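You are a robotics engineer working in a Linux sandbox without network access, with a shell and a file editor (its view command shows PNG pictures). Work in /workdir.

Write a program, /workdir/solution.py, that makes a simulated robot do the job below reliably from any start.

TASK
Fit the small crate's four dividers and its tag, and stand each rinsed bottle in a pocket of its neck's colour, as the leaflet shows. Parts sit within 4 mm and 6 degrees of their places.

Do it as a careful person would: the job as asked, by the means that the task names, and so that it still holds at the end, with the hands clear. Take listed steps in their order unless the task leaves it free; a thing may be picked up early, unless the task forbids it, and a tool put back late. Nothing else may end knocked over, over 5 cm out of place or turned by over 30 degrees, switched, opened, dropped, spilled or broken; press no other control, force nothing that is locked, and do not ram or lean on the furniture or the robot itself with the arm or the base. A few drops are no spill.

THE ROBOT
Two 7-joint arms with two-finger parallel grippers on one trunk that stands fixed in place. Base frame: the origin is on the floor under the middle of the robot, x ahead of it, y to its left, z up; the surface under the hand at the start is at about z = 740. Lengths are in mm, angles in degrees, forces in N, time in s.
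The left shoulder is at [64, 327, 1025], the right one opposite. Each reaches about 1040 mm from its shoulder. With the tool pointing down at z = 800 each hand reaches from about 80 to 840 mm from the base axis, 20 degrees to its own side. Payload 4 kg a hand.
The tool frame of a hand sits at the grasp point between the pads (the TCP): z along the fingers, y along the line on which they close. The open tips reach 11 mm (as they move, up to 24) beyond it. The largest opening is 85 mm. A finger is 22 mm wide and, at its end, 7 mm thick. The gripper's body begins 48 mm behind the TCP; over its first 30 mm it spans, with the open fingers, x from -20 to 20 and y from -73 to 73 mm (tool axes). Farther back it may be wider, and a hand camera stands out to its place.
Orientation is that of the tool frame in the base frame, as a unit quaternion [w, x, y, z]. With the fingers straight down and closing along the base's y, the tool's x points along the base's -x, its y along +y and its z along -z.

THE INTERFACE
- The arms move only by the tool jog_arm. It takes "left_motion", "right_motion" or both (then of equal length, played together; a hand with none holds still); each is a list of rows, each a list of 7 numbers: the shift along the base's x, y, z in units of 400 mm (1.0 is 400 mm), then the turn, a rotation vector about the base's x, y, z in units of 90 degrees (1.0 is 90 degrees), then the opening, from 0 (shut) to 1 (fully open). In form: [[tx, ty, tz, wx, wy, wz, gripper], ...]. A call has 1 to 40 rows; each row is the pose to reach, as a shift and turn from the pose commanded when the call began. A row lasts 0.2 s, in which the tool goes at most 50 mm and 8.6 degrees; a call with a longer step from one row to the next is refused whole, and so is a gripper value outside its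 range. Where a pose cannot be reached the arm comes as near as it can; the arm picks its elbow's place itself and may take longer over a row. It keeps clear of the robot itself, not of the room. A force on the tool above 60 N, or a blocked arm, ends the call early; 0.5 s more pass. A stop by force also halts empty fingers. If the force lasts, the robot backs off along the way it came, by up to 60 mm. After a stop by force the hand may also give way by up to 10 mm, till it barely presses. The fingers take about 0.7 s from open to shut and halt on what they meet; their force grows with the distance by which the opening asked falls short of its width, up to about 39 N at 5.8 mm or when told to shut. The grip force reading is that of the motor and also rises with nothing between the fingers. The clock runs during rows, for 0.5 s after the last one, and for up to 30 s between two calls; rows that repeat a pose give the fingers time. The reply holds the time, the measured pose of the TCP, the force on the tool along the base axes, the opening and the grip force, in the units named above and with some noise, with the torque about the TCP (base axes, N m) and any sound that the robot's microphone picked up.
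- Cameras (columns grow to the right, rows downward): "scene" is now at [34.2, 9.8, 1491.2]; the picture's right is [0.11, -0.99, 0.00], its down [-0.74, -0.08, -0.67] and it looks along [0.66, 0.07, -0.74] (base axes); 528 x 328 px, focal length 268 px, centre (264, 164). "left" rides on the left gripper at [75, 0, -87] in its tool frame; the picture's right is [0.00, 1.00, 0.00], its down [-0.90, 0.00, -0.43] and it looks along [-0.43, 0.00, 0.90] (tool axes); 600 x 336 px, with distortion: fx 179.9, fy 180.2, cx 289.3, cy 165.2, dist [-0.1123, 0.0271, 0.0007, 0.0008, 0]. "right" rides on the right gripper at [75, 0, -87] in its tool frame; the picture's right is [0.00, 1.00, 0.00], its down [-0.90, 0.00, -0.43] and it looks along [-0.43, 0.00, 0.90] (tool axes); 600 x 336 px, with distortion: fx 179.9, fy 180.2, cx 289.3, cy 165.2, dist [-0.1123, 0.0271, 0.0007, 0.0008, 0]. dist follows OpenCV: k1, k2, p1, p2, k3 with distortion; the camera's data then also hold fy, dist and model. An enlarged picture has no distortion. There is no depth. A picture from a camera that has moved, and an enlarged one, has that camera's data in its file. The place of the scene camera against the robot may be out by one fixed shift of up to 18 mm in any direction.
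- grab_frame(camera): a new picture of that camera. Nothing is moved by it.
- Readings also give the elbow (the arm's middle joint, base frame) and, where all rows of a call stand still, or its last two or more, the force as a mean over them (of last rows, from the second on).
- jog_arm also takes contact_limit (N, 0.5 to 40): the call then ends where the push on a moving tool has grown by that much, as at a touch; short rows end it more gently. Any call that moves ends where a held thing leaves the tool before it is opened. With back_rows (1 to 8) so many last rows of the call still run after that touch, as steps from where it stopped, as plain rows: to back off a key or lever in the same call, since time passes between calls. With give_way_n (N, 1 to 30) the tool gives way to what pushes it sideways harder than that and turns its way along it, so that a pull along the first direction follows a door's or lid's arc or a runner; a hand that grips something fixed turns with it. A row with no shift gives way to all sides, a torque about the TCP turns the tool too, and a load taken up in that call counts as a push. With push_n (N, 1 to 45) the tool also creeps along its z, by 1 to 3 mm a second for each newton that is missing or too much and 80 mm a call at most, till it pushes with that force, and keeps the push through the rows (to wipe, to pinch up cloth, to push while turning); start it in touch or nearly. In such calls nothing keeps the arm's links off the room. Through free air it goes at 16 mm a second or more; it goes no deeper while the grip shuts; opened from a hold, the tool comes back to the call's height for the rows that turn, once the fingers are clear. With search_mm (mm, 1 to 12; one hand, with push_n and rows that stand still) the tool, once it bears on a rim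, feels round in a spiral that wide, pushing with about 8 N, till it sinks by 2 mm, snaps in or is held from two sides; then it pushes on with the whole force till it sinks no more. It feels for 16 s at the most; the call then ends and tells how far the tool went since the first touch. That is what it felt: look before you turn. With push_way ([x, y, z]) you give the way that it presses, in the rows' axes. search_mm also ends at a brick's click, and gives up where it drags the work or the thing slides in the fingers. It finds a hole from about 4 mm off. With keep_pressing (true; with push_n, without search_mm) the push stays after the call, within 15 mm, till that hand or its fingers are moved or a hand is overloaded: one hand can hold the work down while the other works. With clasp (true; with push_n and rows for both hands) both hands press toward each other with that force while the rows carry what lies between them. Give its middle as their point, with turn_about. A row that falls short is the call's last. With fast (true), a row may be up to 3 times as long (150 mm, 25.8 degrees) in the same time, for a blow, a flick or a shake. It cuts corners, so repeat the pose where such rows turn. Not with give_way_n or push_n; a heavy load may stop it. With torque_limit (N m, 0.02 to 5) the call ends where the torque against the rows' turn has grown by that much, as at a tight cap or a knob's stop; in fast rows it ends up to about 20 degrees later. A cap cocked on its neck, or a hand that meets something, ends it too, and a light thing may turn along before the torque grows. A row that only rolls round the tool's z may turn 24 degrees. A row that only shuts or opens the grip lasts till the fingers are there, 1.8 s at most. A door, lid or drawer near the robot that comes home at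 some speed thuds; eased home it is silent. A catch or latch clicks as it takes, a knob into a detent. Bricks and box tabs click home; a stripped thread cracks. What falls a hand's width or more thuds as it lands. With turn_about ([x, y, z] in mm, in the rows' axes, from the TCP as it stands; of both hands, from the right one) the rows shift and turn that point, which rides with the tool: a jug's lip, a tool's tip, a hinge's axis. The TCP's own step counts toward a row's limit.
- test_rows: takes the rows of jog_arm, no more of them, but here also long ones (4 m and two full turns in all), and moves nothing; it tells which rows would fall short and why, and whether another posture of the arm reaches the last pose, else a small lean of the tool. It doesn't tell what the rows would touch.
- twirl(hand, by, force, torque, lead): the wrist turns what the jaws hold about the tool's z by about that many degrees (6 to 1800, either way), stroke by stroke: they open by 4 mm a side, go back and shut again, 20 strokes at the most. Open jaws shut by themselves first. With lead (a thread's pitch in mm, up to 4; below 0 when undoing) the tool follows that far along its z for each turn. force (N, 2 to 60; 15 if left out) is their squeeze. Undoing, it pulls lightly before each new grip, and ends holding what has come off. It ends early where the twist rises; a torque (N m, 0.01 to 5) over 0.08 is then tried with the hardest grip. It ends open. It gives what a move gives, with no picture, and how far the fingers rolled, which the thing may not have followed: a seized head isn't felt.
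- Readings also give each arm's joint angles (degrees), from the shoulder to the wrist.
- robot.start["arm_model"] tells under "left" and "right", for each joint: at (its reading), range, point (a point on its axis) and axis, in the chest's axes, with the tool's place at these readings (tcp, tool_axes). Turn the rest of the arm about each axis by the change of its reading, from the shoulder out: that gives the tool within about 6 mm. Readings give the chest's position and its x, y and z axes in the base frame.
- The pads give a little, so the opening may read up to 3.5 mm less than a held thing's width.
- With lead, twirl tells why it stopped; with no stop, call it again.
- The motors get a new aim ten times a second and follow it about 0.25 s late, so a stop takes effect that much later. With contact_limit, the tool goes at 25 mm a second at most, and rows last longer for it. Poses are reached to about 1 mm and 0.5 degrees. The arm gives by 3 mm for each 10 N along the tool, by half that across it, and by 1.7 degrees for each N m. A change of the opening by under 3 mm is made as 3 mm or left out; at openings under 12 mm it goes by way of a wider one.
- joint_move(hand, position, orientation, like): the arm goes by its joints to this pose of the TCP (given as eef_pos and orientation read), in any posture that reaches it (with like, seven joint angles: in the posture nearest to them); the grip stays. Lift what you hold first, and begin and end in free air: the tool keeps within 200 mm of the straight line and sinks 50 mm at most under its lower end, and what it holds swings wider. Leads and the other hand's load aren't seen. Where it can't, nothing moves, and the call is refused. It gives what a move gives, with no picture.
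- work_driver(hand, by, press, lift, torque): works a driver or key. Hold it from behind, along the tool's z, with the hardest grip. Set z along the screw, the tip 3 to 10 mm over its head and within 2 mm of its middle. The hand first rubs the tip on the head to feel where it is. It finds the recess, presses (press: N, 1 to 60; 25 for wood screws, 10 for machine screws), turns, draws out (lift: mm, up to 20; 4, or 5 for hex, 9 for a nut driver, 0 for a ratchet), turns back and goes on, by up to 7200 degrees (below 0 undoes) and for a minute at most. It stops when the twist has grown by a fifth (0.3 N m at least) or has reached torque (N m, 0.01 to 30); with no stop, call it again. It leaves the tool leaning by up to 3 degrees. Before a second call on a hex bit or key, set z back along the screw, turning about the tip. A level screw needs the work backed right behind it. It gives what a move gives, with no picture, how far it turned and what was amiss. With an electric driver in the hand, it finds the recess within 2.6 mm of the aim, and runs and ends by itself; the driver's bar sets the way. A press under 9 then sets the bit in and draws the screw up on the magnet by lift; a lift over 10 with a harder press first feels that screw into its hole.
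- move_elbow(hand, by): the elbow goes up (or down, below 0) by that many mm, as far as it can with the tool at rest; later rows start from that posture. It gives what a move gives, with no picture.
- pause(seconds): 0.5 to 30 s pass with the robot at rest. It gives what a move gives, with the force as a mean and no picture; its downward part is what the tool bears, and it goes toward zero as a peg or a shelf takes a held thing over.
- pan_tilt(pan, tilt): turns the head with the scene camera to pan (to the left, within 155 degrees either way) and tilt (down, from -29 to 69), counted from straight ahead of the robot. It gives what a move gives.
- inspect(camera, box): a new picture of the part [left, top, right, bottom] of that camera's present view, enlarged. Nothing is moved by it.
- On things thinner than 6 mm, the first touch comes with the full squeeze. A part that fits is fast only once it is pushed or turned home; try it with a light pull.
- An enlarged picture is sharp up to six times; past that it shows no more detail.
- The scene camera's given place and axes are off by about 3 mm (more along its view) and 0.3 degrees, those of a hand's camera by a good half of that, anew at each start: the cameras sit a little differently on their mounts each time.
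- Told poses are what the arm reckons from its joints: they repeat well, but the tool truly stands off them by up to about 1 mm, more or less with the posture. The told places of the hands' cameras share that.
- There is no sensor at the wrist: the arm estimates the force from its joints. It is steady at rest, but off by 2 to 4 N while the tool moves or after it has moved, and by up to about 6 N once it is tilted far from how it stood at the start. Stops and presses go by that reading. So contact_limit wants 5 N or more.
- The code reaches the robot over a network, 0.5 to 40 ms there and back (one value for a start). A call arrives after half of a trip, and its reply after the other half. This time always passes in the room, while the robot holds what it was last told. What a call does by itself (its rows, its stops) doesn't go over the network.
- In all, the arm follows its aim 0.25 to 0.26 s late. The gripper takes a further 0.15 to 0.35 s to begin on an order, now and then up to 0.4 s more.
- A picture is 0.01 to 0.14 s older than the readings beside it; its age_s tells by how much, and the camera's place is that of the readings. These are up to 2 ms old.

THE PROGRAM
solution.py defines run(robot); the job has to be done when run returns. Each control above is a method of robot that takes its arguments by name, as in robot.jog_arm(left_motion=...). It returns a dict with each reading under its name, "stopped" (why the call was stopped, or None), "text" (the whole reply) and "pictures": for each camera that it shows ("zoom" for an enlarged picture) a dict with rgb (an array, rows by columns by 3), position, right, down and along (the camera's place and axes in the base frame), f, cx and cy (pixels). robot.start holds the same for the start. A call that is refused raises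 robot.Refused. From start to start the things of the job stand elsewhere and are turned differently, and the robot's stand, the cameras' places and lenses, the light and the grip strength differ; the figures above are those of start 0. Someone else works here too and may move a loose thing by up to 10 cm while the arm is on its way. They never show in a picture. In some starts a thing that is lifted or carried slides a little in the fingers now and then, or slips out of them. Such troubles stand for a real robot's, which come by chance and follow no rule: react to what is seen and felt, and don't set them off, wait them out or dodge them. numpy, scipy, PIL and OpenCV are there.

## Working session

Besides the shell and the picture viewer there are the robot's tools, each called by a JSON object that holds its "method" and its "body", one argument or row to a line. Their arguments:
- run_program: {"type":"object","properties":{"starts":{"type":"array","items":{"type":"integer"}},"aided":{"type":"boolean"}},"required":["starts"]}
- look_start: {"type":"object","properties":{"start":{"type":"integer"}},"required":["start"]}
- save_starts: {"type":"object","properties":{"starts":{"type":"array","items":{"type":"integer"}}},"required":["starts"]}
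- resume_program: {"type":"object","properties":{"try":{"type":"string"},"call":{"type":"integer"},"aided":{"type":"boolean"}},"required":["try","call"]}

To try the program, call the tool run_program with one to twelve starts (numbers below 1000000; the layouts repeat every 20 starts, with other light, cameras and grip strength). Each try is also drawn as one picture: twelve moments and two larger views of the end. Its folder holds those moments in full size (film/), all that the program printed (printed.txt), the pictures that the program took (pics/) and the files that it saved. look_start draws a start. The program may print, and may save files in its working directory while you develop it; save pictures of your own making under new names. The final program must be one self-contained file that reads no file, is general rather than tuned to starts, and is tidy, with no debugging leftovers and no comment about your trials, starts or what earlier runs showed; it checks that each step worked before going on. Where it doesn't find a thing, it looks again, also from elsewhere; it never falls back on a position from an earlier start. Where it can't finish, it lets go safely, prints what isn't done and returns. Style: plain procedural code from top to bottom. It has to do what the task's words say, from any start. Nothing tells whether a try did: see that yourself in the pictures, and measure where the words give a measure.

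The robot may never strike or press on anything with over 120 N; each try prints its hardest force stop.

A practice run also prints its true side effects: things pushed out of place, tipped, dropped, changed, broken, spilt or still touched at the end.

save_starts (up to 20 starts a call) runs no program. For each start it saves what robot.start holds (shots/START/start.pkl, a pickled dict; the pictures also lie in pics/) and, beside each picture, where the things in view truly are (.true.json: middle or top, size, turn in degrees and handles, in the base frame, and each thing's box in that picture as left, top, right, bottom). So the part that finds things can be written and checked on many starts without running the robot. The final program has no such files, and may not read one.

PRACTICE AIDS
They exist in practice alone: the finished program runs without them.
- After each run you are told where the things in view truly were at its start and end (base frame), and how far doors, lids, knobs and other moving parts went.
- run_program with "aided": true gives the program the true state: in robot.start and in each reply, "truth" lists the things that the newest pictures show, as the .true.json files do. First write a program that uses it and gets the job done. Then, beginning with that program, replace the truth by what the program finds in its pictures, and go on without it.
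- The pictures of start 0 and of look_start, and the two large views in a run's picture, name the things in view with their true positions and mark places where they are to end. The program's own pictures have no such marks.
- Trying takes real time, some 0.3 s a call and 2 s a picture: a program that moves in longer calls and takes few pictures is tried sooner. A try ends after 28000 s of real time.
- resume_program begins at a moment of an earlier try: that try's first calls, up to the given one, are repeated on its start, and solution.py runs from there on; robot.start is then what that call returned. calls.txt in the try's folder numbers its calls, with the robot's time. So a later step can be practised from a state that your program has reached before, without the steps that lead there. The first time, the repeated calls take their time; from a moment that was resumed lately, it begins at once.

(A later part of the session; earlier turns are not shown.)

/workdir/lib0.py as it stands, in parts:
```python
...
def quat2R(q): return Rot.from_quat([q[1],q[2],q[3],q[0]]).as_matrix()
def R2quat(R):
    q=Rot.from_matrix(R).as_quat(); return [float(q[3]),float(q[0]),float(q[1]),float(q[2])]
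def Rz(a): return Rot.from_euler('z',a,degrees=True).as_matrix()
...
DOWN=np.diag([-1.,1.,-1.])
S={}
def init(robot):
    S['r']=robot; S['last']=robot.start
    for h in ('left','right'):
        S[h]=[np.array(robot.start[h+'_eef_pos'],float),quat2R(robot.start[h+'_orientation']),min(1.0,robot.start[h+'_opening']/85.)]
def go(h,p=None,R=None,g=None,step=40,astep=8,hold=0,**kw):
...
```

{"method": "run_program", "body": {
  "starts": [0],
  "aided": true
}}

```text
start 0: the program ran to its end; ended at 10 s after 14 calls; force stops 0; side effects: none; picture: runs/003_start0/film.png
truly, at the start (base frame, mm): small crate middle [759.0, 243.0, 800.0], turned -175.0 degrees; long divider middle [510.0, 144.0, 803.0], turned -89.0 degrees; short divider middle [475.0, 223.0, 803.0], turned -89.0 degrees; short divider middle [478.0, 63.0, 803.0], turned -89.0 degrees; short divider middle [441.0, 223.0, 803.0], turned -89.0 degrees; crate tag middle [444.0, 63.0, 785.0], turned -89.0 degrees; green-necked bottle middle [599.0, -194.0, 772.0], turned 98.0 degrees; green-necked bottle middle [847.0, 444.0, 854.0], turned -62.0 degrees; orange-necked bottle middle [620.0, -345.0, 772.0], turned -82.0 degrees; orange-necked bottle middle [507.0, 419.0, 854.0], turned 63.0 degrees; pink-necked bottle middle [597.0, -118.0, 772.0], turned 98.0 degrees; pink-necked bottle middle [675.0, 543.0, 854.0], turned -168.0 degrees; purple-necked bottle middle [617.0, -268.0, 772.0], turned 98.0 degrees; purple-necked bottle middle [746.0, 417.0, 854.0], turned 20.0 degrees; divider rack middle [476.0, 143.0, 753.0], turned -89.0 degrees; small tub middle [608.0, -231.0, 775.0], turned -82.0 degrees
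truly, at the end (base frame, mm): small crate middle [759.0, 243.0, 800.0], turned -175.0 degrees; long divider middle [510.0, 144.0, 803.0], turned -89.0 degrees; short divider middle [475.0, 223.0, 803.0], turned -89.0 degrees; short divider middle [478.0, 63.0, 803.0], turned -89.0 degrees; short divider middle [441.0, 223.0, 803.0], turned -89.0 degrees; crate tag middle [444.0, 63.0, 785.0], turned -89.0 degrees; green-necked bottle middle [599.0, -194.0, 772.0], turned 98.0 degrees; green-necked bottle middle [847.0, 444.0, 854.0], turned -62.0 degrees; orange-necked bottle middle [620.0, -345.0, 772.0], turned -82.0 degrees; orange-necked bottle middle [507.0, 419.0, 854.0], turned 63.0 degrees; pink-necked bottle middle [597.0, -118.0, 772.0], turned 98.0 degrees; pink-necked bottle middle [675.0, 543.0, 854.0], turned -168.0 degrees; purple-necked bottle middle [617.0, -268.0, 772.0], turned 98.0 degrees; purple-necked bottle middle [746.0, 417.0, 854.0], turned 20.0 degrees; leaflet middle [923.0, -190.0, 873.0], turned -91.0 degrees; small tub middle [608.0, -231.0, 775.0], turned -82.0 degrees
0.1] M [-0.14, -0.16, 0.03] open 85.1 q [-72.5, 33.0, -92.9, 63.6, 36.4, 113.5, 175.4]
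time: 4.4
left_eef_pos: [383.5, 255.1, 1114.5]
left_orientation: [0.001, -0.001, 1.0, 0.0]
left_contact_force: [-0.4, -1.3, 1.2]
left_moment: [0.19, -0.01, 0.09]
left_opening: 85.1
left_grasp_force: 0.1
left_joint angles: [124.4, -31.2, 73.2, 93.0, 30.0, 95.9, 129.4]
left_elbow: [188.2, 500.2, 1388.0]
right_eef_pos: [400.9, -518.7, 1200.5]
right_orientation: [-0.001, 0.001, 1.0, 0.0]
right_contact_force: [-1.3, 0.0, -0.1]
right_moment: [-0.14, -0.16, 0.03]
right_opening: 85.1
right_grasp_force: 0.0
right_joint angles: [-72.5, 33.0, -92.9, 63.6, 36.4, 113.5, 175.4]
right_elbow: [116.0, -546.9, 1380.9]
right joints allow a turn about the tool's z of: [360.0, 0.0]
chest position: [0.1, -0.1, 1024.8]
chest axes: [[1.0, 0.0, 0.0], [0.0, 1.0, 0.0], [0.0, 0.0, 1.0]]
head pan, tilt: [6.1, 48.1]
dict_keys(['stopped', 'text', 'time', 'left_eef_pos', 'left_orientation', 'left_contact_force', 'left_moment', 'left_opening', 'left_grasp_force', 'left_joint angles', 'left_elbow', 'right_eef_pos', 'right_orientation', 'right_contact_force', 'right_moment', 'right_opening', 'right_grasp_force', 'right_joint angles', 'right_elbow', "right joints allow a turn about the tool's z of", 'chest position', 'chest axes', 'head pan, tilt', 'truth', 'pictures']) dict_keys([])
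STOPPED stopped in row 4 (left hand): the arm was blocked (upper arm on something outside); the commanded pose is now the measured one
left t 5.6 cmd [ 350.  520. 1200.] got [375.8, 316.2, 1136.2] F [-1.8, 0.0, 2.5] M [-0.06, -0.14, 0.1] open 85.1 q [114.0, -34.3, 65.6, 91.4, 31.8, 102.1, 134.7]
taken
dict_keys(['stopped', 'text', 'taken', 'truth', 'pictures'])
3.45 times; it has an f, cx and cy of its own
{'position': array([  34.4,    9.3, 1491.2]), 'right': array([ 1.071e-01, -9.942e-01, -3.000e-04]), 'down': array([-0.7399, -0.0795, -0.668 ]), 'along': array([ 0.6641,  0.0718, -0.7442]), 'f': 923.8, 'cx': -15.7, 'cy': 376.3, 'age_s': 0.084, 'rgb': (328, 528, 3)}
right t 9.8 cmd [ 720. -180. 1060.] got [720.3, -180.6, 1061.3] F [-0.6, 0.2, -0.4] M [-0.03, -0.18, -0.02] open 85.1 q [-9.9, 47.3, -64.9, 59.6, 58.8, 75.9, 136.9]
taken
1.68 times; it has an f, cx and cy of its own
{'position': array([ 614.6, -180.4, 1110. ]), 'right': array([ 0.0019,  1.    , -0.0034]), 'down': array([0.6368, 0.0015, 0.771 ]), 'along': array([ 0.771 , -0.0036, -0.6368]), 'f': 302.5, 'cx': 279.5, 'cy': 81.0, 'age_s': 0.089, 'rgb': (332, 600, 3)}
```

```bash
cd /workdir; ls -R runs/003_start0; cat runs/003_start0/calls.txt; head -c 3000 runs/003_start0/printed.txt | tail -c 600
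```

```text
runs/003_start0:
calls.txt
film
film.png
pics
printed.txt
solution.py

runs/003_start0/film:
00_0s.png
01_0s.png
02_6s.png
03_6s.png
04_6s.png
05_6s.png
06_6s.png
07_6s.png
08_6s.png
09_6s.png
10_10s.png
11_10s.png

runs/003_start0/pics:
000_left.json
000_left.png
000_right.json
000_right.png
000_scene.json
000_scene.png
004_scene.json
004_scene.png
005_zoom.json
005_zoom.png
006_zoom.json
006_zoom.png
007_zoom.json
007_zoom.png
008_zoom.json
008_zoom.png
009_zoom.json
009_zoom.png
010_zoom.json
010_zoom.png
011_zoom.json
011_zoom.png
012_zoom.json
012_zoom.png
014_right.json
014_right.png
015_zoom.json
015_zoom.png
1 4.4 s jog_arm
2 5.6 s jog_arm
3 5.6 s grab_frame
4 5.6 s inspect
5 5.7 s inspect
6 5.7 s inspect
7 5.7 s inspect
8 5.8 s inspect
9 5.8 s inspect
10 5.9 s inspect
11 5.9 s inspect
12 9.8 s jog_arm
13 9.8 s grab_frame
14 9.9 s inspect
.7, 1200.5] F [-1.3, 0.0, -0.1] M [-0.14, -0.16, 0.03] open 85.1 q [-72.5, 33.0, -92.9, 63.6, 36.4, 113.5, 175.4]
time: 4.4
left_eef_pos: [383.5, 255.1, 1114.5]
left_orientation: [0.001, -0.001, 1.0, 0.0]
left_contact_force: [-0.4, -1.3, 1.2]
left_moment: [0.19, -0.01, 0.09]
left_opening: 85.1
left_grasp_force: 0.1
left_joint angles: [124.4, -31.2, 73.2, 93.0, 30.0, 95.9, 129.4]
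left_elbow: [188.2, 500.2, 1388.0]
right_eef_pos: [400.9, -518.7, 1200.5]
right_orientation: [-0.001, 0.001, 1.0, 0.0]
right_contact_force: [-1.3, 0.0, -0.1]
right_moment: [-0.14, -0.16, 0.03]
right_opening: 85.1
right
```

View /workdir/runs/003_start0/film.png

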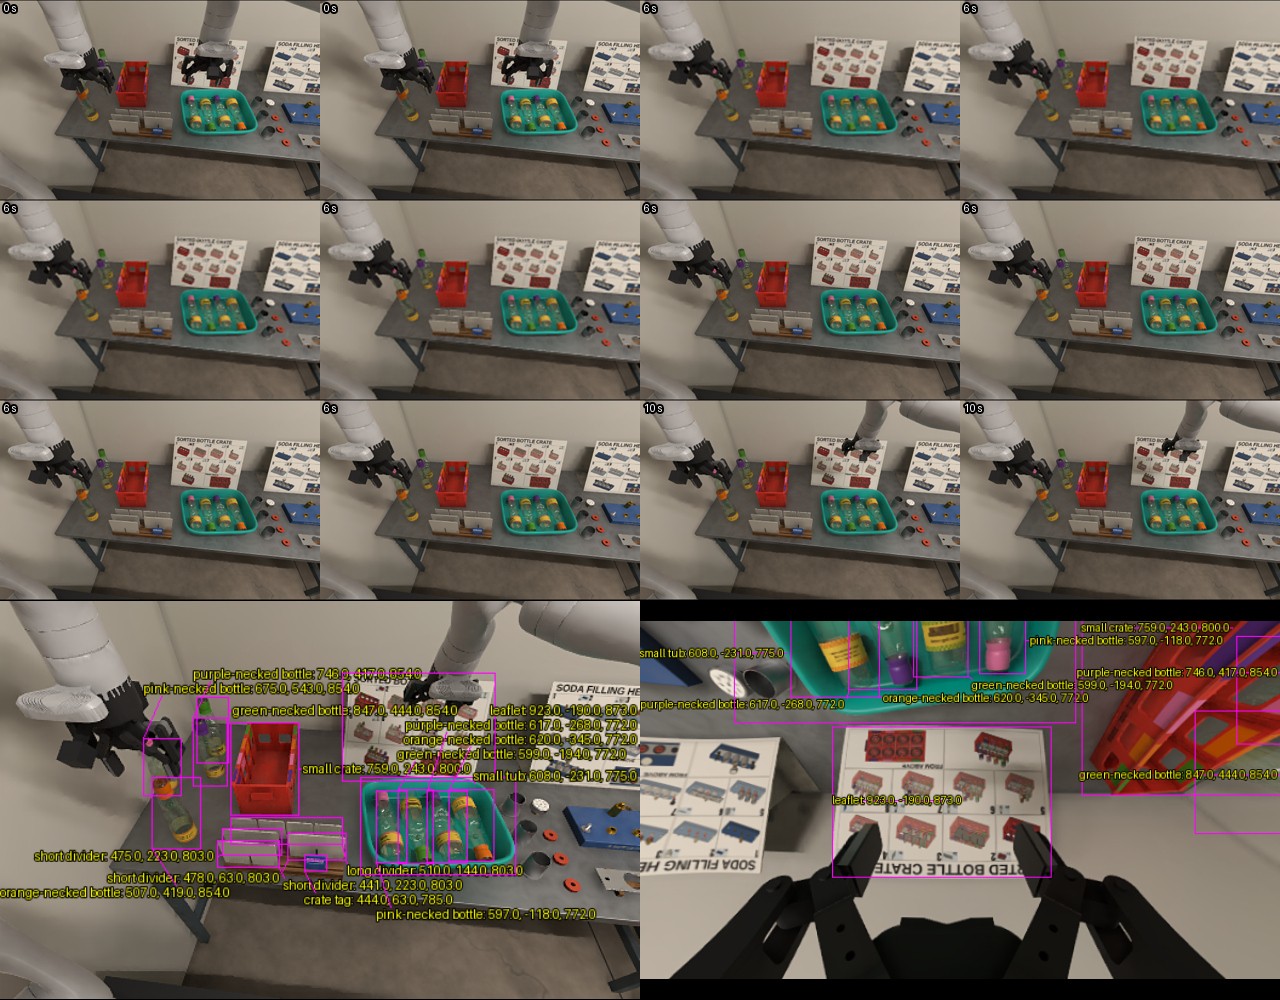

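```bash
cd /workdir; cat > mont.py <<'EOF'
import sys, cv2, numpy as np
out=sys.argv[1]; ncol=int(sys.argv[2]); sc=float(sys.argv[3]); fs=sys.argv[4:]
ims=[]
for f in fs:
    im=cv2.imread(f); im=cv2.resize(im,None,fx=sc,fy=sc,interpolation=cv2.INTER_CUBIC if sc>=1 else cv2.INTER_AREA)
    cv2.putText(im,f.split('/')[-1][:-4],(3,14),0,0.5,(0,255,255),1); ims.append(im)
H=max(i.shape[0] for i in ims); W=max(i.shape[1] for i in ims)
nrow=-(-len(ims)//ncol); M=np.zeros((nrow*H,ncol*W,3),np.uint8)
for k,im in enumerate(ims): M[k//ncol*H:k//ncol*H+im.shape[0],k%ncol*W:k%ncol*W+im.shape[1]]=im
cv2.imwrite(out,M)
EOF
P=runs/003_start0/pics; python3 mont.py v/a.png 2 1.6 $P/006_zoom.png $P/007_zoom.png $P/008_zoom.png $P/009_zoom.png;  python3 mont.py v/b.png 2 1.6 $P/005_zoom.png $P/010_zoom.png $P/011_zoom.png $P/012_zoom.png
```

```text
(no output)
```

View /workdir/v/a.png

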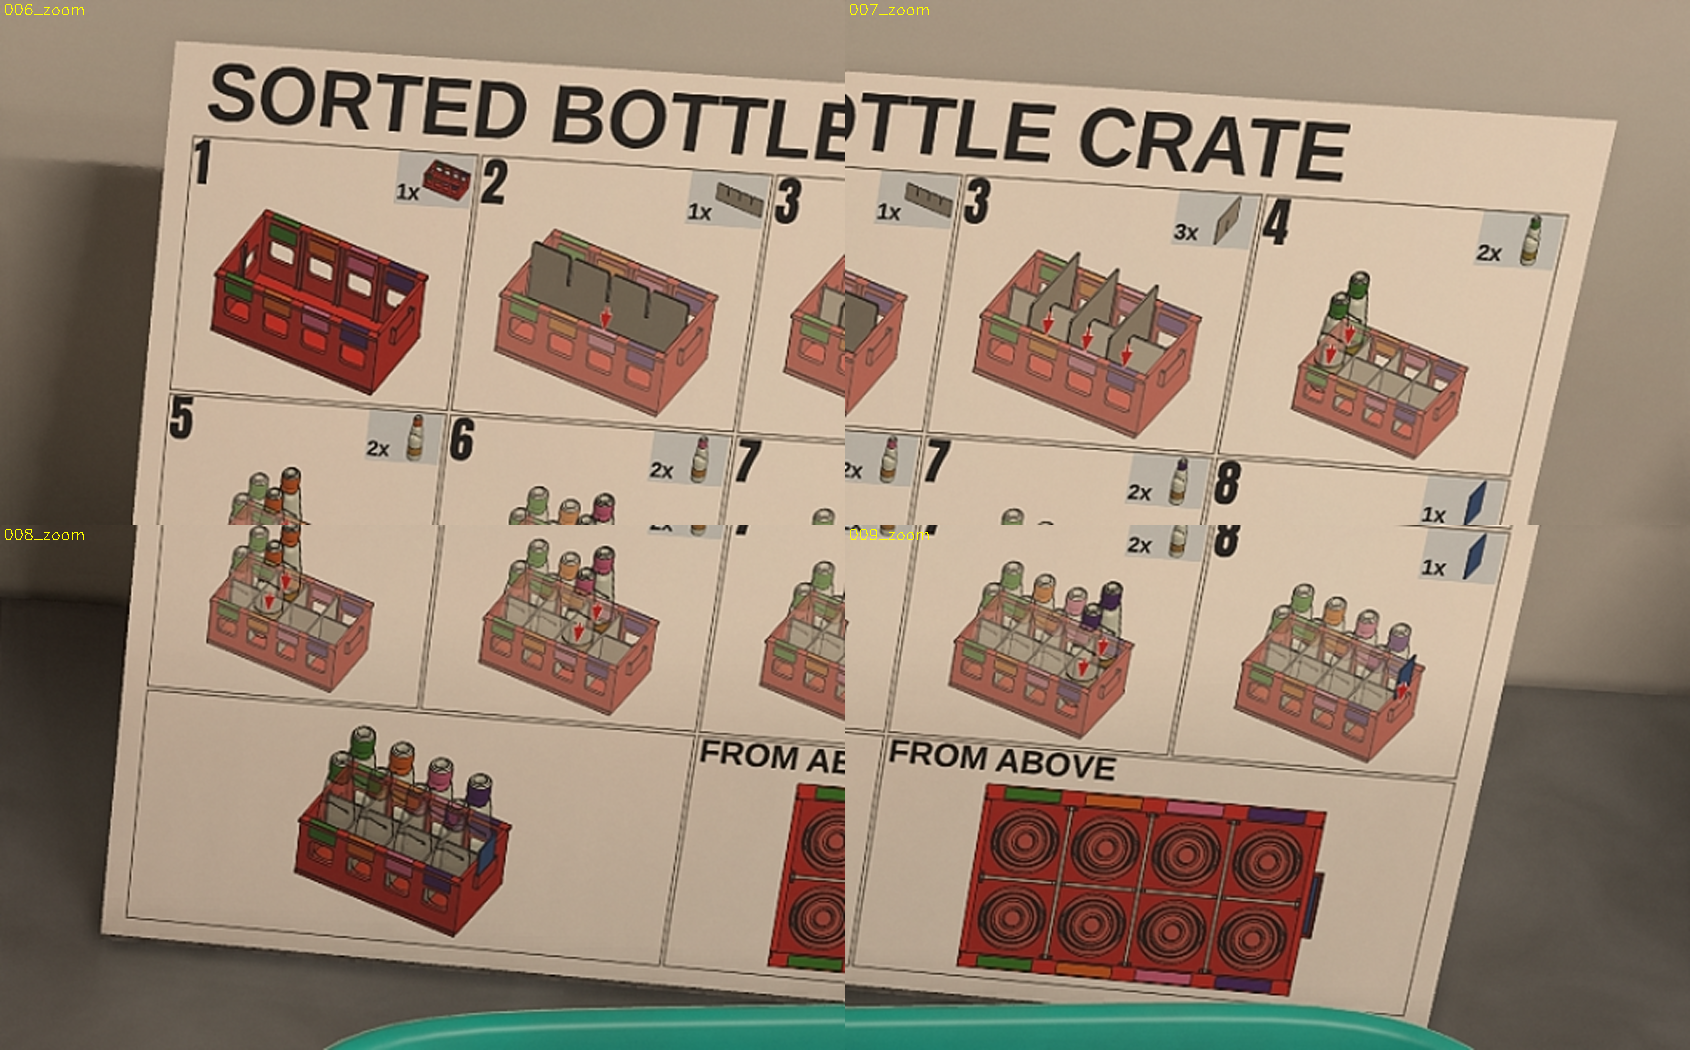

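View /workdir/v/b.png

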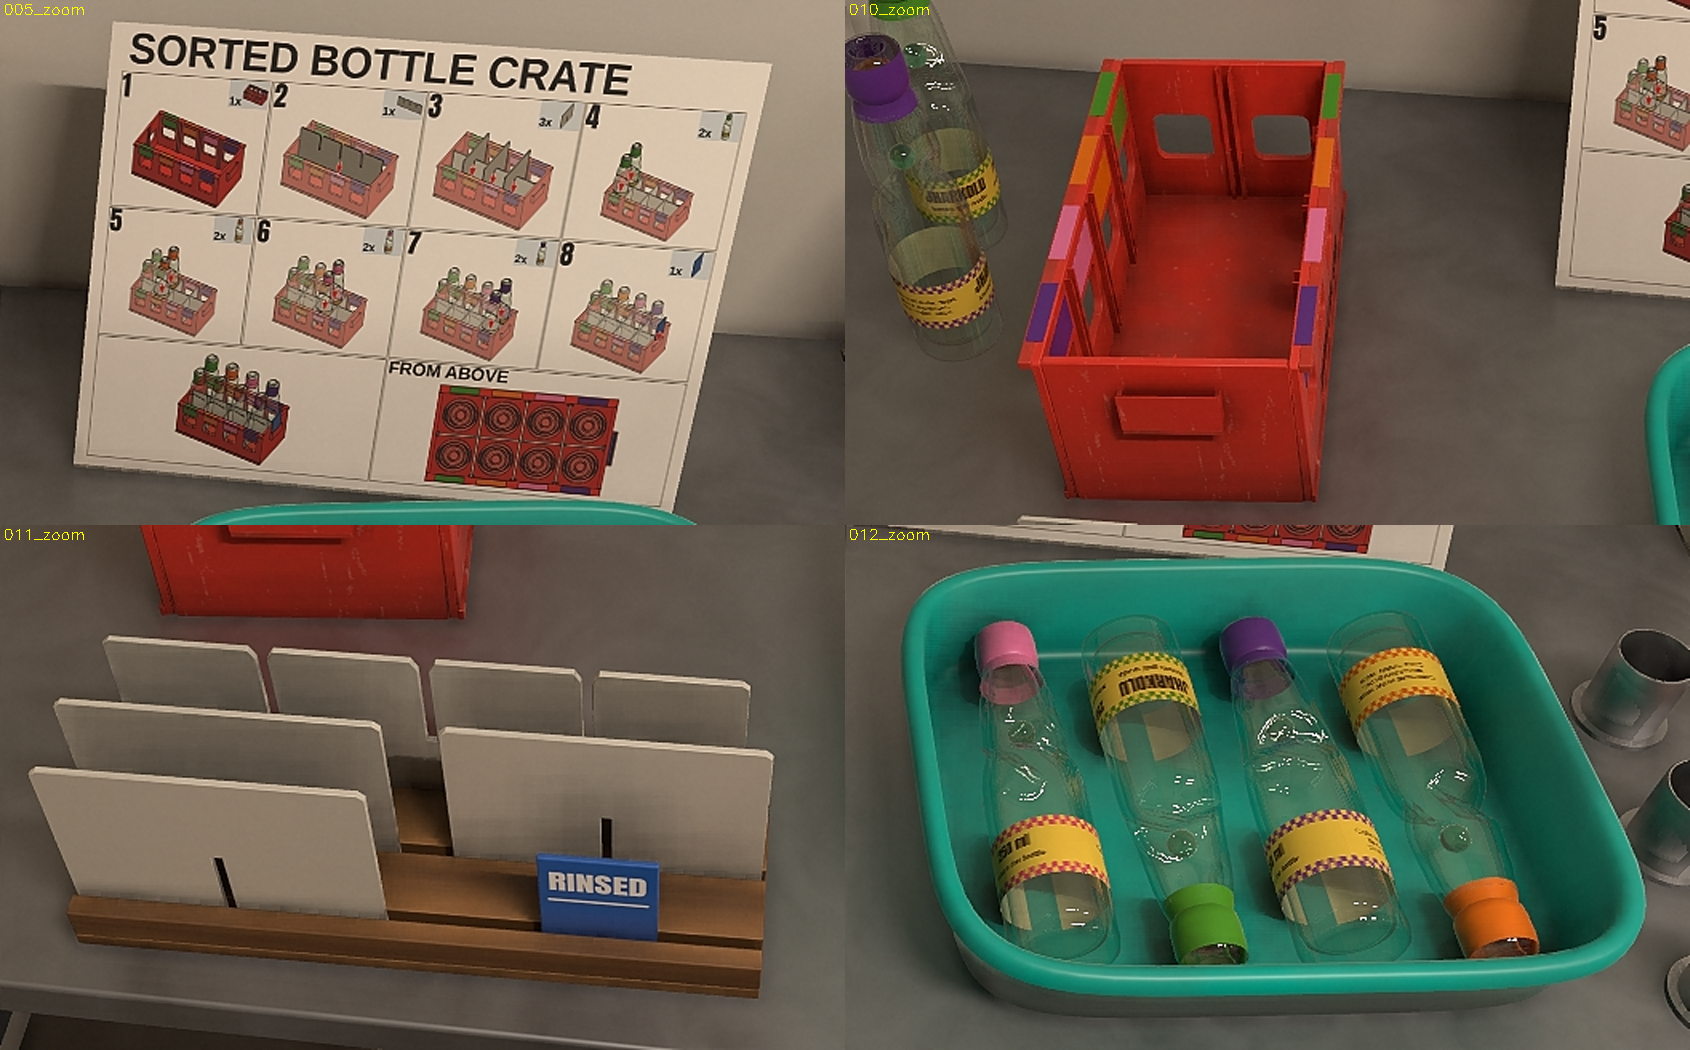

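```bash
cd /workdir
python3 -c "
import pickle, numpy as np, json
np.set_printoptions(precision=1,suppress=True,linewidth=200)
for i in range(20):
    d=pickle.load(open(f'shots/{i}/start.pkl','rb'))
    P=d['pictures']
    print(i,d['left_eef_pos'],d['left_joint angles'],d['left_elbow'],'|',d['right_eef_pos'],d['right_joint angles'],'f',P['scene']['f'],P['left']['f'],P['right']['f'],P['left']['rgb'].shape[:2],P['left'].get('dist'), d['head pan, tilt'], d['chest position'])
for i in (18,19):
    T={}
    for c in ['scene','left','right']:
        for t in json.load(open(f'shots/{i}/pics/000_{c}.true.json'))['things']:
            T[(t['name'],tuple(t.get('centre',[])))]=t
    print(i,[(t['name'][:8],t.get('centre'),t.get('yaw')) if 'yaw' in t else t for t in T.values()])
from lib0 import *
for i in range(20):
    d=pickle.load(open(f'shots/{i}/start.pkl','rb'))
    o=[]
    for h in ('left','right'):
        R=quat2R(d[h+'_orientation']);p=np.array(d[h+'_eef_pos']);c=d['pictures'][h]
        o+=[R.T@(c['position']-p),np.round(R.T@c['along'],3).tolist(),c['cx'],c['cy']]
    print(i,*o)
"

```

```text
0 [383.5, 255.1, 1114.5] [124.4, -31.2, 73.2, 93.0, 30.0, 95.9, 129.4] [188.2, 500.2, 1388.0] | [450.9, -90.5, 1122.7] [19.5, 21.4, -19.2, 67.1, 6.9, 92.6, 142.8] f 267.6 179.9 179.9 (336, 600) [-0.1  0.   0.   0.   0. ] [6.1, 48.1] [0.1, -0.1, 1024.8]
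1 [427.2, 169.8, 1077.4] [-10.1, 17.6, -45.8, 85.4, 12.6, 82.4, 143.8] [178.9, 358.9, 1427.0] | [429.2, -165.2, 1081.7] [-8.7, 17.7, -44.9, 84.2, 12.5, 83.2, 143.6] f 243.4 179.9 179.9 (336, 600) [-0.1  0.   0.   0.   0. ] [7.2, 52.3] [0.2, 0.1, 1024.8]
2 [457.6, 292.6, 1099.6] [-22.0, 15.1, -36.5, 82.2, 8.9, 85.7, 165.8] [156.1, 376.0, 1432.2] | [438.0, -139.4, 1109.5] [3.1, 18.1, -34.0, 76.2, 10.0, 88.6, 144.1] f 248.0 179.9 179.9 (336, 600) [-0.1  0.   0.   0.   0. ] [7.6, 52.5] [0.0, 0.1, 1024.7]
3 [413.5, 201.8, 1090.5] [-9.8, 11.7, -36.8, 87.7, 7.1, 83.0, 152.9] [138.8, 349.9, 1438.0] | [436.3, -144.5, 1084.7] [-2.6, 19.2, -41.1, 81.1, 12.5, 84.3, 142.0] f 211.3 179.9 179.9 (336, 600) [-0.1  0.   0.   0.   0. ] [6.3, 48.1] [-0.0, 0.1, 1024.8]
4 [508.1, 193.2, 1045.4] [-8.4, 27.6, -41.3, 77.6, 18.0, 81.3, 147.6] [248.0, 364.9, 1399.9] | [431.9, -157.6, 1064.6] [-7.4, 19.1, -44.8, 85.8, 13.6, 80.7, 141.9] f 258.8 179.9 179.9 (336, 600) [-0.1  0.   0.   0.   0. ] [7.6, 53.7] [0.0, 0.0, 1024.8]
5 [424.1, 177.5, 1121.5] [-5.6, 14.3, -37.7, 79.2, 8.7, 89.4, 148.7] [159.0, 346.1, 1434.1] | [509.8, -187.9, 1019.1] [-10.9, 30.8, -47.2, 80.3, 22.6, 78.5, 143.3] f 244.5 179.9 179.9 (336, 600) [-0.1  0.   0.   0.   0. ] [5.8, 52.7] [0.0, -0.0, 1025.0]
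6 [419.8, 189.9, 1075.3] [-1.4, 12.4, -28.4, 88.7, 5.9, 80.4, 152.5] [146.9, 338.0, 1435.9] | [426.5, -171.1, 1106.1] [-12.4, 17.5, -49.7, 81.0, 13.3, 87.4, 143.5] f 269.9 179.9 179.9 (336, 600) [-0.1  0.   0.   0.   0. ] [2.0, 50.5] [-0.1, -0.1, 1024.8]
7 [448.4, 102.6, 1111.2] [14.3, 20.7, -24.7, 70.9, 8.5, 90.1, 142.3] [202.9, 299.9, 1418.9] | [413.1, -201.6, 1101.1] [-30.9, 21.2, -72.5, 85.5, 20.1, 88.0, 138.9] f 241.4 179.9 179.9 (336, 600) [-0.1  0.   0.   0.   0. ] [0.9, 57.9] [-0.1, -0.1, 1024.8]
8 [440.3, 130.4, 1080.1] [6.8, 18.8, -29.8, 80.1, 9.3, 83.5, 143.7] [192.1, 321.0, 1423.9] | [404.9, -218.7, 1113.4] [-38.6, 25.0, -85.3, 85.5, 25.0, 92.0, 134.7] f 267.4 179.9 179.9 (336, 600) [-0.1  0.   0.   0.   0. ] [1.5, 51.5] [-0.1, 0.0, 1024.8]
9 [469.4, 274.6, 1053.3] [-8.8, 16.1, -21.9, 87.5, 6.1, 77.5, 166.3] [171.9, 353.0, 1429.9] | [451.3, -87.6, 1091.6] [15.7, 22.4, -25.1, 72.3, 9.3, 87.3, 140.5] f 212.6 179.9 179.9 (336, 600) [-0.1  0.   0.   0.   0. ] [18.5, 45.6] [0.0, -0.1, 1024.7]
10 [516.5, 168.9, 1041.4] [-7.9, 31.9, -48.0, 74.7, 23.3, 83.3, 141.7] [275.0, 367.3, 1385.0] | [413.8, -200.3, 1100.7] [-30.4, 21.3, -72.2, 85.3, 20.3, 88.0, 138.6] f 202.7 179.9 179.9 (336, 600) [-0.1  0.   0.   0.   0. ] [2.3, 48.9] [0.1, 0.0, 1024.7]
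11 [495.1, 223.9, 1060.9] [-15.7, 25.3, -46.0, 79.2, 18.0, 82.9, 150.3] [226.8, 385.1, 1406.9] | [507.1, -195.7, 1043.7] [-11.2, 28.7, -46.0, 78.0, 20.4, 81.7, 145.9] f 235.6 179.9 179.9 (336, 600) [-0.1  0.   0.   0.   0. ] [-2.4, 50.5] [0.0, 0.0, 1024.9]
12 [496.1, 221.4, 1033.3] [-12.4, 25.1, -40.2, 83.0, 16.3, 77.8, 151.4] [228.9, 374.0, 1408.1] | [421.2, -184.8, 1110.7] [-20.8, 18.6, -59.9, 81.7, 16.0, 88.7, 141.8] f 232.3 179.9 179.9 (336, 600) [-0.1  0.   0.   0.   0. ] [-2.0, 49.5] [0.0, -0.1, 1024.8]
13 [438.9, 321.0, 1125.2] [123.6, -32.6, 83.0, 83.9, 32.8, 98.8, 143.8] [191.0, 507.9, 1383.2] | [453.4, -73.2, 1070.5] [21.5, 23.2, -18.0, 73.9, 7.0, 83.9, 141.1] f 251.1 179.9 179.9 (336, 600) [-0.1  0.   0.   0.   0. ] [8.5, 49.1] [0.0, 0.0, 1024.9]
14 [505.8, 198.7, 1042.2] [-6.4, 26.1, -36.1, 78.8, 15.2, 80.0, 150.4] [238.9, 356.8, 1403.9] | [416.7, -194.5, 1077.8] [-18.5, 15.6, -51.1, 88.6, 12.2, 81.6, 146.6] f 244.2 179.9 179.9 (336, 600) [-0.1  0.   0.   0.   0. ] [1.4, 51.0] [0.0, -0.0, 1024.9]
15 [466.2, 279.0, 1027.1] [-39.5, 34.3, -77.2, 90.9, 33.7, 82.1, 139.6] [231.9, 485.2, 1376.1] | [446.2, -111.6, 1058.0] [5.5, 22.4, -35.7, 80.8, 13.0, 81.0, 138.8] f 206.8 179.9 179.9 (336, 600) [-0.1  0.   0.   0.   0. ] [6.6, 54.8] [0.0, 0.1, 1024.9]
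16 [475.0, 264.3, 1041.0] [-21.1, 21.1, -42.7, 87.4, 14.4, 77.1, 157.0] [195.0, 390.0, 1418.9] | [450.4, -91.5, 1047.4] [16.7, 22.3, -21.7, 80.1, 8.2, 79.0, 141.6] f 248.3 179.9 179.9 (336, 600) [-0.1  0.   0.   0.   0. ] [6.1, 54.8] [0.1, -0.1, 1024.9]
17 [438.6, 137.7, 1113.0] [1.4, 18.8, -37.2, 75.5, 11.2, 89.3, 142.8] [192.0, 334.1, 1423.9] | [496.0, -222.3, 1055.3] [-15.1, 25.4, -45.2, 79.9, 17.9, 81.9, 150.3] f 256.8 179.9 179.9 (336, 600) [-0.1  0.   0.   0.   0. ] [1.7, 61.0] [-0.1, -0.0, 1024.9]
18 [497.6, 322.6, 1080.0] [25.8, 18.8, 36.0, 80.4, -11.0, 84.3, -170.2] [187.8, 275.0, 1422.1] | [425.4, -172.9, 1070.9] [-6.6, 15.9, -39.4, 87.2, 10.2, 80.5, 146.7] f 239.3 179.9 179.9 (336, 600) [-0.1  0.   0.   0.   0. ] [3.5, 49.7] [-0.1, -0.0, 1024.9]
19 [413.5, 202.0, 1115.3] [-32.7, 25.1, -80.8, 83.0, 24.8, 92.4, 133.9] [199.1, 432.0, 1409.0] | [482.6, -250.1, 1071.0] [-29.7, 29.2, -66.4, 81.0, 26.6, 86.7, 144.6] f 240.5 179.9 179.9 (336, 600) [-0.1  0.   0.   0.   0. ] [7.9, 50.5] [-0.1, 0.1, 1024.7]
18 [('small cr', [706.0, 203.0, 800.0], -79.0), ('long div', [475.0, 136.0, 803.0], -91.0), ('short di', [442.0, 217.0, 803.0], -91.0), ('short di', [440.0, 57.0, 803.0], -91.0), ('short di', [408.0, 217.0, 803.0], -91.0), ('crate ta', [406.0, 57.0, 785.0], -91.0), ('green-ne', [585.0, -213.0, 772.0], 81.0), ('green-ne', [535.0, 478.0, 854.0], -52.0), ('orange-n', [561.0, -363.0, 772.0], -99.0), ('orange-n', [433.0, 346.0, 854.0], -72.0), ('pink-nec', [605.0, -139.0, 772.0], 81.0), ('pink-nec', [705.0, 459.0, 854.0], 23.0), ('purple-n', [581.0, -289.0, 772.0], 81.0), ('purple-n', [422.0, 437.0, 854.0], 100.0), {'name': 'marble', 'centre': [433.0, 346.0, 890.0], 'moves': 'slides', 'axis': [0.0, 0.0, 1.0], 'now': -0.0, 'shut_open': [0.0, 53.0]}, ('small tu', [583.0, -251.0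, 775.0], -99.0)]
19 [('small cr', [617.0, 112.0, 800.0], -90.0), ('long div', [481.0, 109.0, 803.0], -97.0), ('short di', [457.0, 192.0, 803.0], -97.0), ('short di', [438.0, 33.0, 803.0], -97.0), ('short di', [423.0, 196.0, 803.0], -97.0), ('crate ta', [404.0, 37.0, 785.0], -97.0), ('green-ne', [608.0, -249.0, 772.0], 90.0), ('green-ne', [660.0, 328.0, 854.0], 139.0), ('orange-n', [608.0, -401.0, 772.0], -90.0), ('orange-n', [484.0, 361.0, 854.0], 1.0), ('pink-nec', [616.0, -173.0, 772.0], 90.0), ('pink-nec', [648.0, 518.0, 854.0], -166.0), ('purple-n', [616.0, -325.0, 772.0], 90.0), ('purple-n', [495.0, 477.0, 854.0], 163.0), ('small tu', [612.0, -287.0, 775.0], -90.0), ('divider ', [447.0, 113.0, 753.0], -97.0)]
0 [ 75.5   0.3 -87.7] [-0.43, -0.001, 0.903] 289.3 165.2 [ 75.5  -0.1 -88.3] [-0.431, -0.001, 0.902] 289.3 165.2
1 [ 75.4   0.1 -87.7] [-0.43, 0.0, 0.903] 289.3 165.2 [ 75.9  -0.1 -88.7] [-0.43, 0.0, 0.903] 289.3 165.2
2 [ 75.1   0.3 -87.5] [-0.43, 0.001, 0.903] 289.3 165.2 [ 75.8  -0.1 -88.6] [-0.43, 0.001, 0.903] 289.3 165.2
3 [ 75.4   0.6 -87.6] [-0.432, -0.0, 0.902] 289.3 165.2 [ 75.4   0.7 -88.6] [-0.431, 0.001, 0.902] 289.3 165.2
4 [ 74.9  -1.  -87.3] [-0.431, 0.001, 0.902] 289.3 165.2 [ 74.3  -0.4 -88.6] [-0.432, 0.0, 0.902] 289.3 165.2
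5 [ 75.   -0.5 -87.7] [-0.431, -0.003, 0.903] 289.3 165.2 [ 74.6  -0.7 -88.4] [-0.43, -0.003, 0.903] 289.3 165.2
6 [ 75.2   0.6 -87.8] [-0.431, -0.001, 0.902] 289.3 165.2 [ 75.7   0.7 -88.4] [-0.431, 0.001, 0.903] 289.3 165.2
7 [ 75.2   0.5 -87.9] [-0.431, -0.001, 0.902] 289.3 165.2 [ 75.2   0.8 -88.3] [-0.431, -0.001, 0.902] 289.3 165.2
8 [ 74.9   0.4 -87.8] [-0.43, -0.0, 0.903] 289.3 165.2 [ 75.5   0.7 -88.6] [-0.429, 0.0, 0.903] 289.3 165.2
9 [ 74.9  -0.3 -87.5] [-0.431, -0.002, 0.902] 289.3 165.2 [ 74.2  -0.5 -88.5] [-0.43, -0.002, 0.903] 289.3 165.2
10 [ 75.7   0.3 -87.6] [-0.432, -0.001, 0.902] 289.3 165.2 [ 75.7  -0.5 -88.6] [-0.432, -0.001, 0.902] 289.3 165.2
11 [ 75.3   0.6 -87.5] [-0.43, -0.001, 0.903] 289.3 165.2 [ 75.7   0.5 -88.5] [-0.431, -0.0, 0.902] 289.3 165.2
12 [ 75.2  -0.3 -87.6] [-0.431, 0.0, 0.902] 289.3 165.2 [ 75.2  -0.6 -88.5] [-0.43, 0.001, 0.903] 289.3 165.2
13 [ 74.9  -0.5 -87.6] [-0.429, -0.003, 0.903] 289.3 165.2 [ 74.3  -0.1 -88.3] [-0.429, -0.002, 0.904] 289.3 165.2
14 [ 74.6   0.3 -87.8] [-0.43, -0.001, 0.903] 289.3 165.2 [ 74.8   0.9 -88.2] [-0.43, -0.001, 0.903] 289.3 165.2
15 [ 75.6  -0.1 -87.5] [-0.429, 0.0, 0.903] 289.3 165.2 [ 76.   -0.4 -88.6] [-0.429, 0.0, 0.904] 289.3 165.2
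16 [ 74.4  -0.6 -87.5] [-0.429, 0.001, 0.903] 289.3 165.2 [ 74.   -0.3 -88.7] [-0.429, 0.001, 0.903] 289.3 165.2
17 [ 74.6   0.2 -87.7] [-0.43, -0.001, 0.903] 289.3 165.2 [ 74.3   0.4 -88.7] [-0.431, -0.002, 0.902] 289.3 165.2
18 [ 75.5  -0.5 -87.8] [-0.43, -0.0, 0.903] 289.3 165.2 [ 75.3  -0.6 -88.5] [-0.429, -0.001, 0.903] 289.3 165.2
19 [ 75.2  -0.3 -87.6] [-0.43, -0.0, 0.903] 289.3 165.2 [ 74.8  -0.6 -87.9] [-0.43, 0.001, 0.903] 289.3 165.2
```

```bash
cd /workdir; cat > kin0.py <<'EOF'
import numpy as np
from scipy.spatial.transform import Rotation as Rot
class Arm:
    def __init__(s,start,h):
        m=start['arm_model'][h]; c=np.array(start['chest position']); A=np.array(start['chest axes']).T
        s.q0=np.radians(m['at']); s.lim=np.radians(m['range'])
        s.pt=np.array(m['point'])@A.T+c; s.ax=np.array(m['axis'])@A.T; s.ax/=np.linalg.norm(s.ax,axis=1)[:,None]
        s.tcp=A@np.array(m['tcp'])+c; s.R=A@np.array(m['tool_axes']).T
        K=np.array([np.cross(np.eye(3),a) for a in s.ax]); s.K=K; s.K2=K@K
    def fk(s,q):
        q=np.atleast_2d(q); n=len(q); d=q-s.q0
        E=np.eye(3)+np.sin(d)[...,None,None]*s.K+(1-np.cos(d))[...,None,None]*s.K2
        R=np.tile(np.eye(3),(n,1,1)); t=np.zeros((n,3)); P=np.zeros((n,7,3)); A=np.zeros((n,7,3))
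        for j in range(7):
            P[:,j]=R@s.pt[j]+t; A[:,j]=R@s.ax[j]
            R=R@E[:,j]; t=P[:,j]-R@s.pt[j]
        return R@s.tcp+t,R@s.R,P,A
    def ik(s,p,R,q,it=40):
        q=np.atleast_2d(q).copy()
        for _ in range(it):
            t,Rt,P,A=s.fk(q)
            e=np.hstack([(p-t)/300,Rot.from_matrix(R@Rt.transpose(0,2,1)).as_rotvec()])
            J=np.concatenate([np.cross(A,t[:,None]-P)/300,A],2).transpose(0,2,1)
            dq=(J.transpose(0,2,1)@np.linalg.solve(J@J.transpose(0,2,1)+1e-3*np.eye(6),e[...,None]))[...,0]
            dq*=np.minimum(1,0.5/(np.abs(dq).max(1,keepdims=True)+1e-9))
            q=np.clip(q+dq,s.lim[:,0],s.lim[:,1])
        return q,np.linalg.norm(e,axis=1)*300
EOF
python3 -c "
import pickle, numpy as np
from kin0 import *; from lib0 import *
np.set_printoptions(precision=1,suppress=True,linewidth=200)
d0=pickle.load(open('shots/0/start.pkl','rb'))
for h in ('left','right'):
    a=Arm(d0,h)
    t,R,P,A=a.fk(np.zeros(7)); print(h,t,R,P,A,sep='\n')
    for i in range(0,20,3):
        d=pickle.load(open(f'shots/{i}/start.pkl','rb'))
        t,R,P,A=a.fk(np.radians(d[h+'_joint angles']))
        print(i,t[0]-d[h+'_eef_pos'],Rot.from_matrix(R[0]@quat2R(d[h+'_orientation']).T).as_rotvec(degrees=True),P[0,3]-d[h+'_elbow'])
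"

```

```text
left
[[  60.   328.4 2069.3]]
[[[-1.  0. -0.]
  [-0. -1. -0.]
  [-0. -0.  1.]]]
[[[  60.1  329.9  896.4]
  [  60.1  335.2 1024.8]
  [  60.   341.6 1235.1]
  [  60.1  335.3 1445.5]
  [  60.   328.8 1654. ]
  [  60.   328.6 1759.8]
  [  60.   328.4 1927.3]]]
[[[ 0.  0. -1.]
  [ 0.  1.  0.]
  [-0. -0.  1.]
  [-0.  1.  0.]
  [-0. -0.  1.]
  [-0.  1.  0.]
  [-0. -0.  1.]]]
0 [ 0.3  0.2 -0. ] [-0.  -0.   0.1] [ 0.3 -0.3 -0.2]
3 [-0.  -0.1 -0.2] [-0.  0.  0.] [ 0.6  0.4 -0.4]
6 [-0.5 -0.8 -0.1] [-0.   0.1 -0.2] [0.4 0.1 0.5]
9 [ 0.2 -0.4 -0. ] [ 0.  -0.1 -0. ] [ 0.3  0.1 -0.2]
12 [0.4 0.1 0.2] [ 0. -0.  0.] [ 0.4  0.1 -0.6]
15 [ 0.2  0.1 -0.5] [0. 0. 0.] [ 0.6  0.1 -0.2]
18 [-0.1 -0.7  0.1] [-0. -0.  0.] [ 0.4  0.3 -0.2]
right
[[  60.2 -328.7 2069.4]]
[[[-1.  0.  0.]
  [-0. -1. -0.]
  [ 0. -0.  1.]]]
[[[  60.1 -330.1  896.4]
  [  60.1 -335.5 1024.8]
  [  60.1 -341.8 1235.2]
  [  60.2 -335.5 1445.5]
  [  60.2 -329.1 1653.9]
  [  60.1 -329.  1759.9]
  [  60.2 -328.7 1927.4]]]
[[[ 0.  0.  1.]
  [ 0.  1.  0.]
  [-0. -0. -1.]
  [ 0.  1.  0.]
  [-0.  0. -1.]
  [ 0.  1. -0.]
  [-0.  0. -1.]]]
0 [ 0.1  0.5 -0. ] [-0.   0.   0.1] [-0.2  0.1  0.5]
3 [-0.2  0.1 -0.3] [0.1 0.1 0. ] [ 0.1 -0.1 -0.4]
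6 [ 0.2 -0.  -0.1] [ 0.1 -0.  -0.1] [-0.5  0.3  0.5]
9 [ 0.  -0.4 -0.2] [-0.   0.  -0.1] [-0.4 -0.1 -0.1]
12 [-0.   0.3  0.1] [0.1 0.1 0. ] [0.7 0.2 0.2]
15 [-0.2 -0.7 -0.4] [-0.   0.1 -0. ] [-0.3  0.3 -0. ]
18 [ 0.2 -0.6 -0.4] [-0.   0.1 -0. ] [-0.2 -0.7 -0.5]
```

```bash
cd /workdir; cat >> lib0.py <<'EOF'
def jm(h,p,R,like=None):
    kw={} if like is None else {'like':[float(x) for x in like]}
    r=S['r'].joint_move(hand=h,position=[float(x) for x in p],orientation=R2quat(R),**kw)
    S['last']=r; S[h]=[np.array(p,float),R,S[h][2]]
    print('JM',h,'t',r['time'],r['stopped'],'cmd',np.round(p,1),'got',r[h+'_eef_pos'],'F',r[h+'_contact_force'],'q',r[h+'_joint angles'],'el',r[h+'_elbow'])
    return r
def proj(c,X):
    d=np.atleast_2d(X)-c['position']; z=d@c['along']; x=d@c['right']/z; y=d@c['down']/z
    if 'dist' in c and c['dist'] is not None:
        k1,k2,p1,p2,k3=c['dist']; r2=x*x+y*y; k=1+k1*r2+k2*r2*r2
        x,y=x*k+2*p1*x*y+p2*(r2+2*x*x),y*k+p1*(r2+2*y*y)+2*p2*x*y
    return np.stack([c['cx']+c['f']*x,c['cy']+c.get('fy',c['f'])*y],1)
def zoom(cam,c,X,mag):
    u,v=proj(c,np.array(X,float))[0]; H,W=c['rgb'].shape[:2]; w,h=W/mag/2,H/mag/2
    u=min(max(u,w),W-w); v=min(max(v,h),H-h)
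    r=S['r'].inspect(camera=cam,box=[float(u-w),float(v-h),float(u+w),float(v+h)])
    z=r['pictures']['zoom']; print('zoom',r['text'],z['f'],z['cx'],z['cy'],z['rgb'].shape); return z
def grab(cam): return S['r'].grab_frame(camera=cam)['pictures'][cam]
EOF
cat lib0.py > solution.py; cat >> solution.py <<'EOF'
def run(robot):
    init(robot)
    FWD=Rz(180)@DOWN
    C=np.array([489,67,0.]); ex=Rz(-87)[:,0]; ey=Rz(-87)[:,1]; ez=np.array([0,0,1.])
    jm('right',[420,-400,1120],FWD,[0,20,0,80,0,80,0])
    jm('left',C+[-75,0,1050],FWD,[30,20,0,80,0,80,0])
    c=grab('left'); zoom('left',c,C+860*ez,1.8)
    for s in (1,-1):
        X=C+s*138*ex+860*ez
        go('left',X+[-75,0,50],FWD)
        c=grab('left'); zoom('left',c,X,3);zoom('left',c,X,6)
    X=C-68*ex*0+70*ey+860*ez
    go('left',X+[-75,0,50],FWD)
    c=grab('left'); zoom('left',c,X,6)
    zoom('left',c,C-70*ey+820*ez,3)
    zoom('left',c,C-138*ex+820*ez,3)
    go('left',[420,67,960],FWD)
    c=grab('left'); zoom('left',c,[332,67,810],3); zoom('left',c,[332,130,840],6)
    go('left',[260,67,960],FWD)
    c=grab('left'); zoom('left',c,[300,67,830],2); zoom('left',c,[265,-14,800],6)
    print(robot.test_rows(left_motion=[[1.5,0,0,0,0,0,1]])['text'])
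    r=robot.test_rows(left_motion=[[0.2,0,0,0,0,0,1]]);print(r)
    r=robot.pan_tilt(pan=40,tilt=55); print(r['text'][:200])
    c=grab('scene'); zoom('scene',c,[573,347,854],3);zoom('scene',c,[273,398,930],6); zoom('scene',c,[390,302,854],3)
    r=robot.pan_tilt(pan=70,tilt=45); c=grab('scene')
EOF
```

```text
(no output)
```

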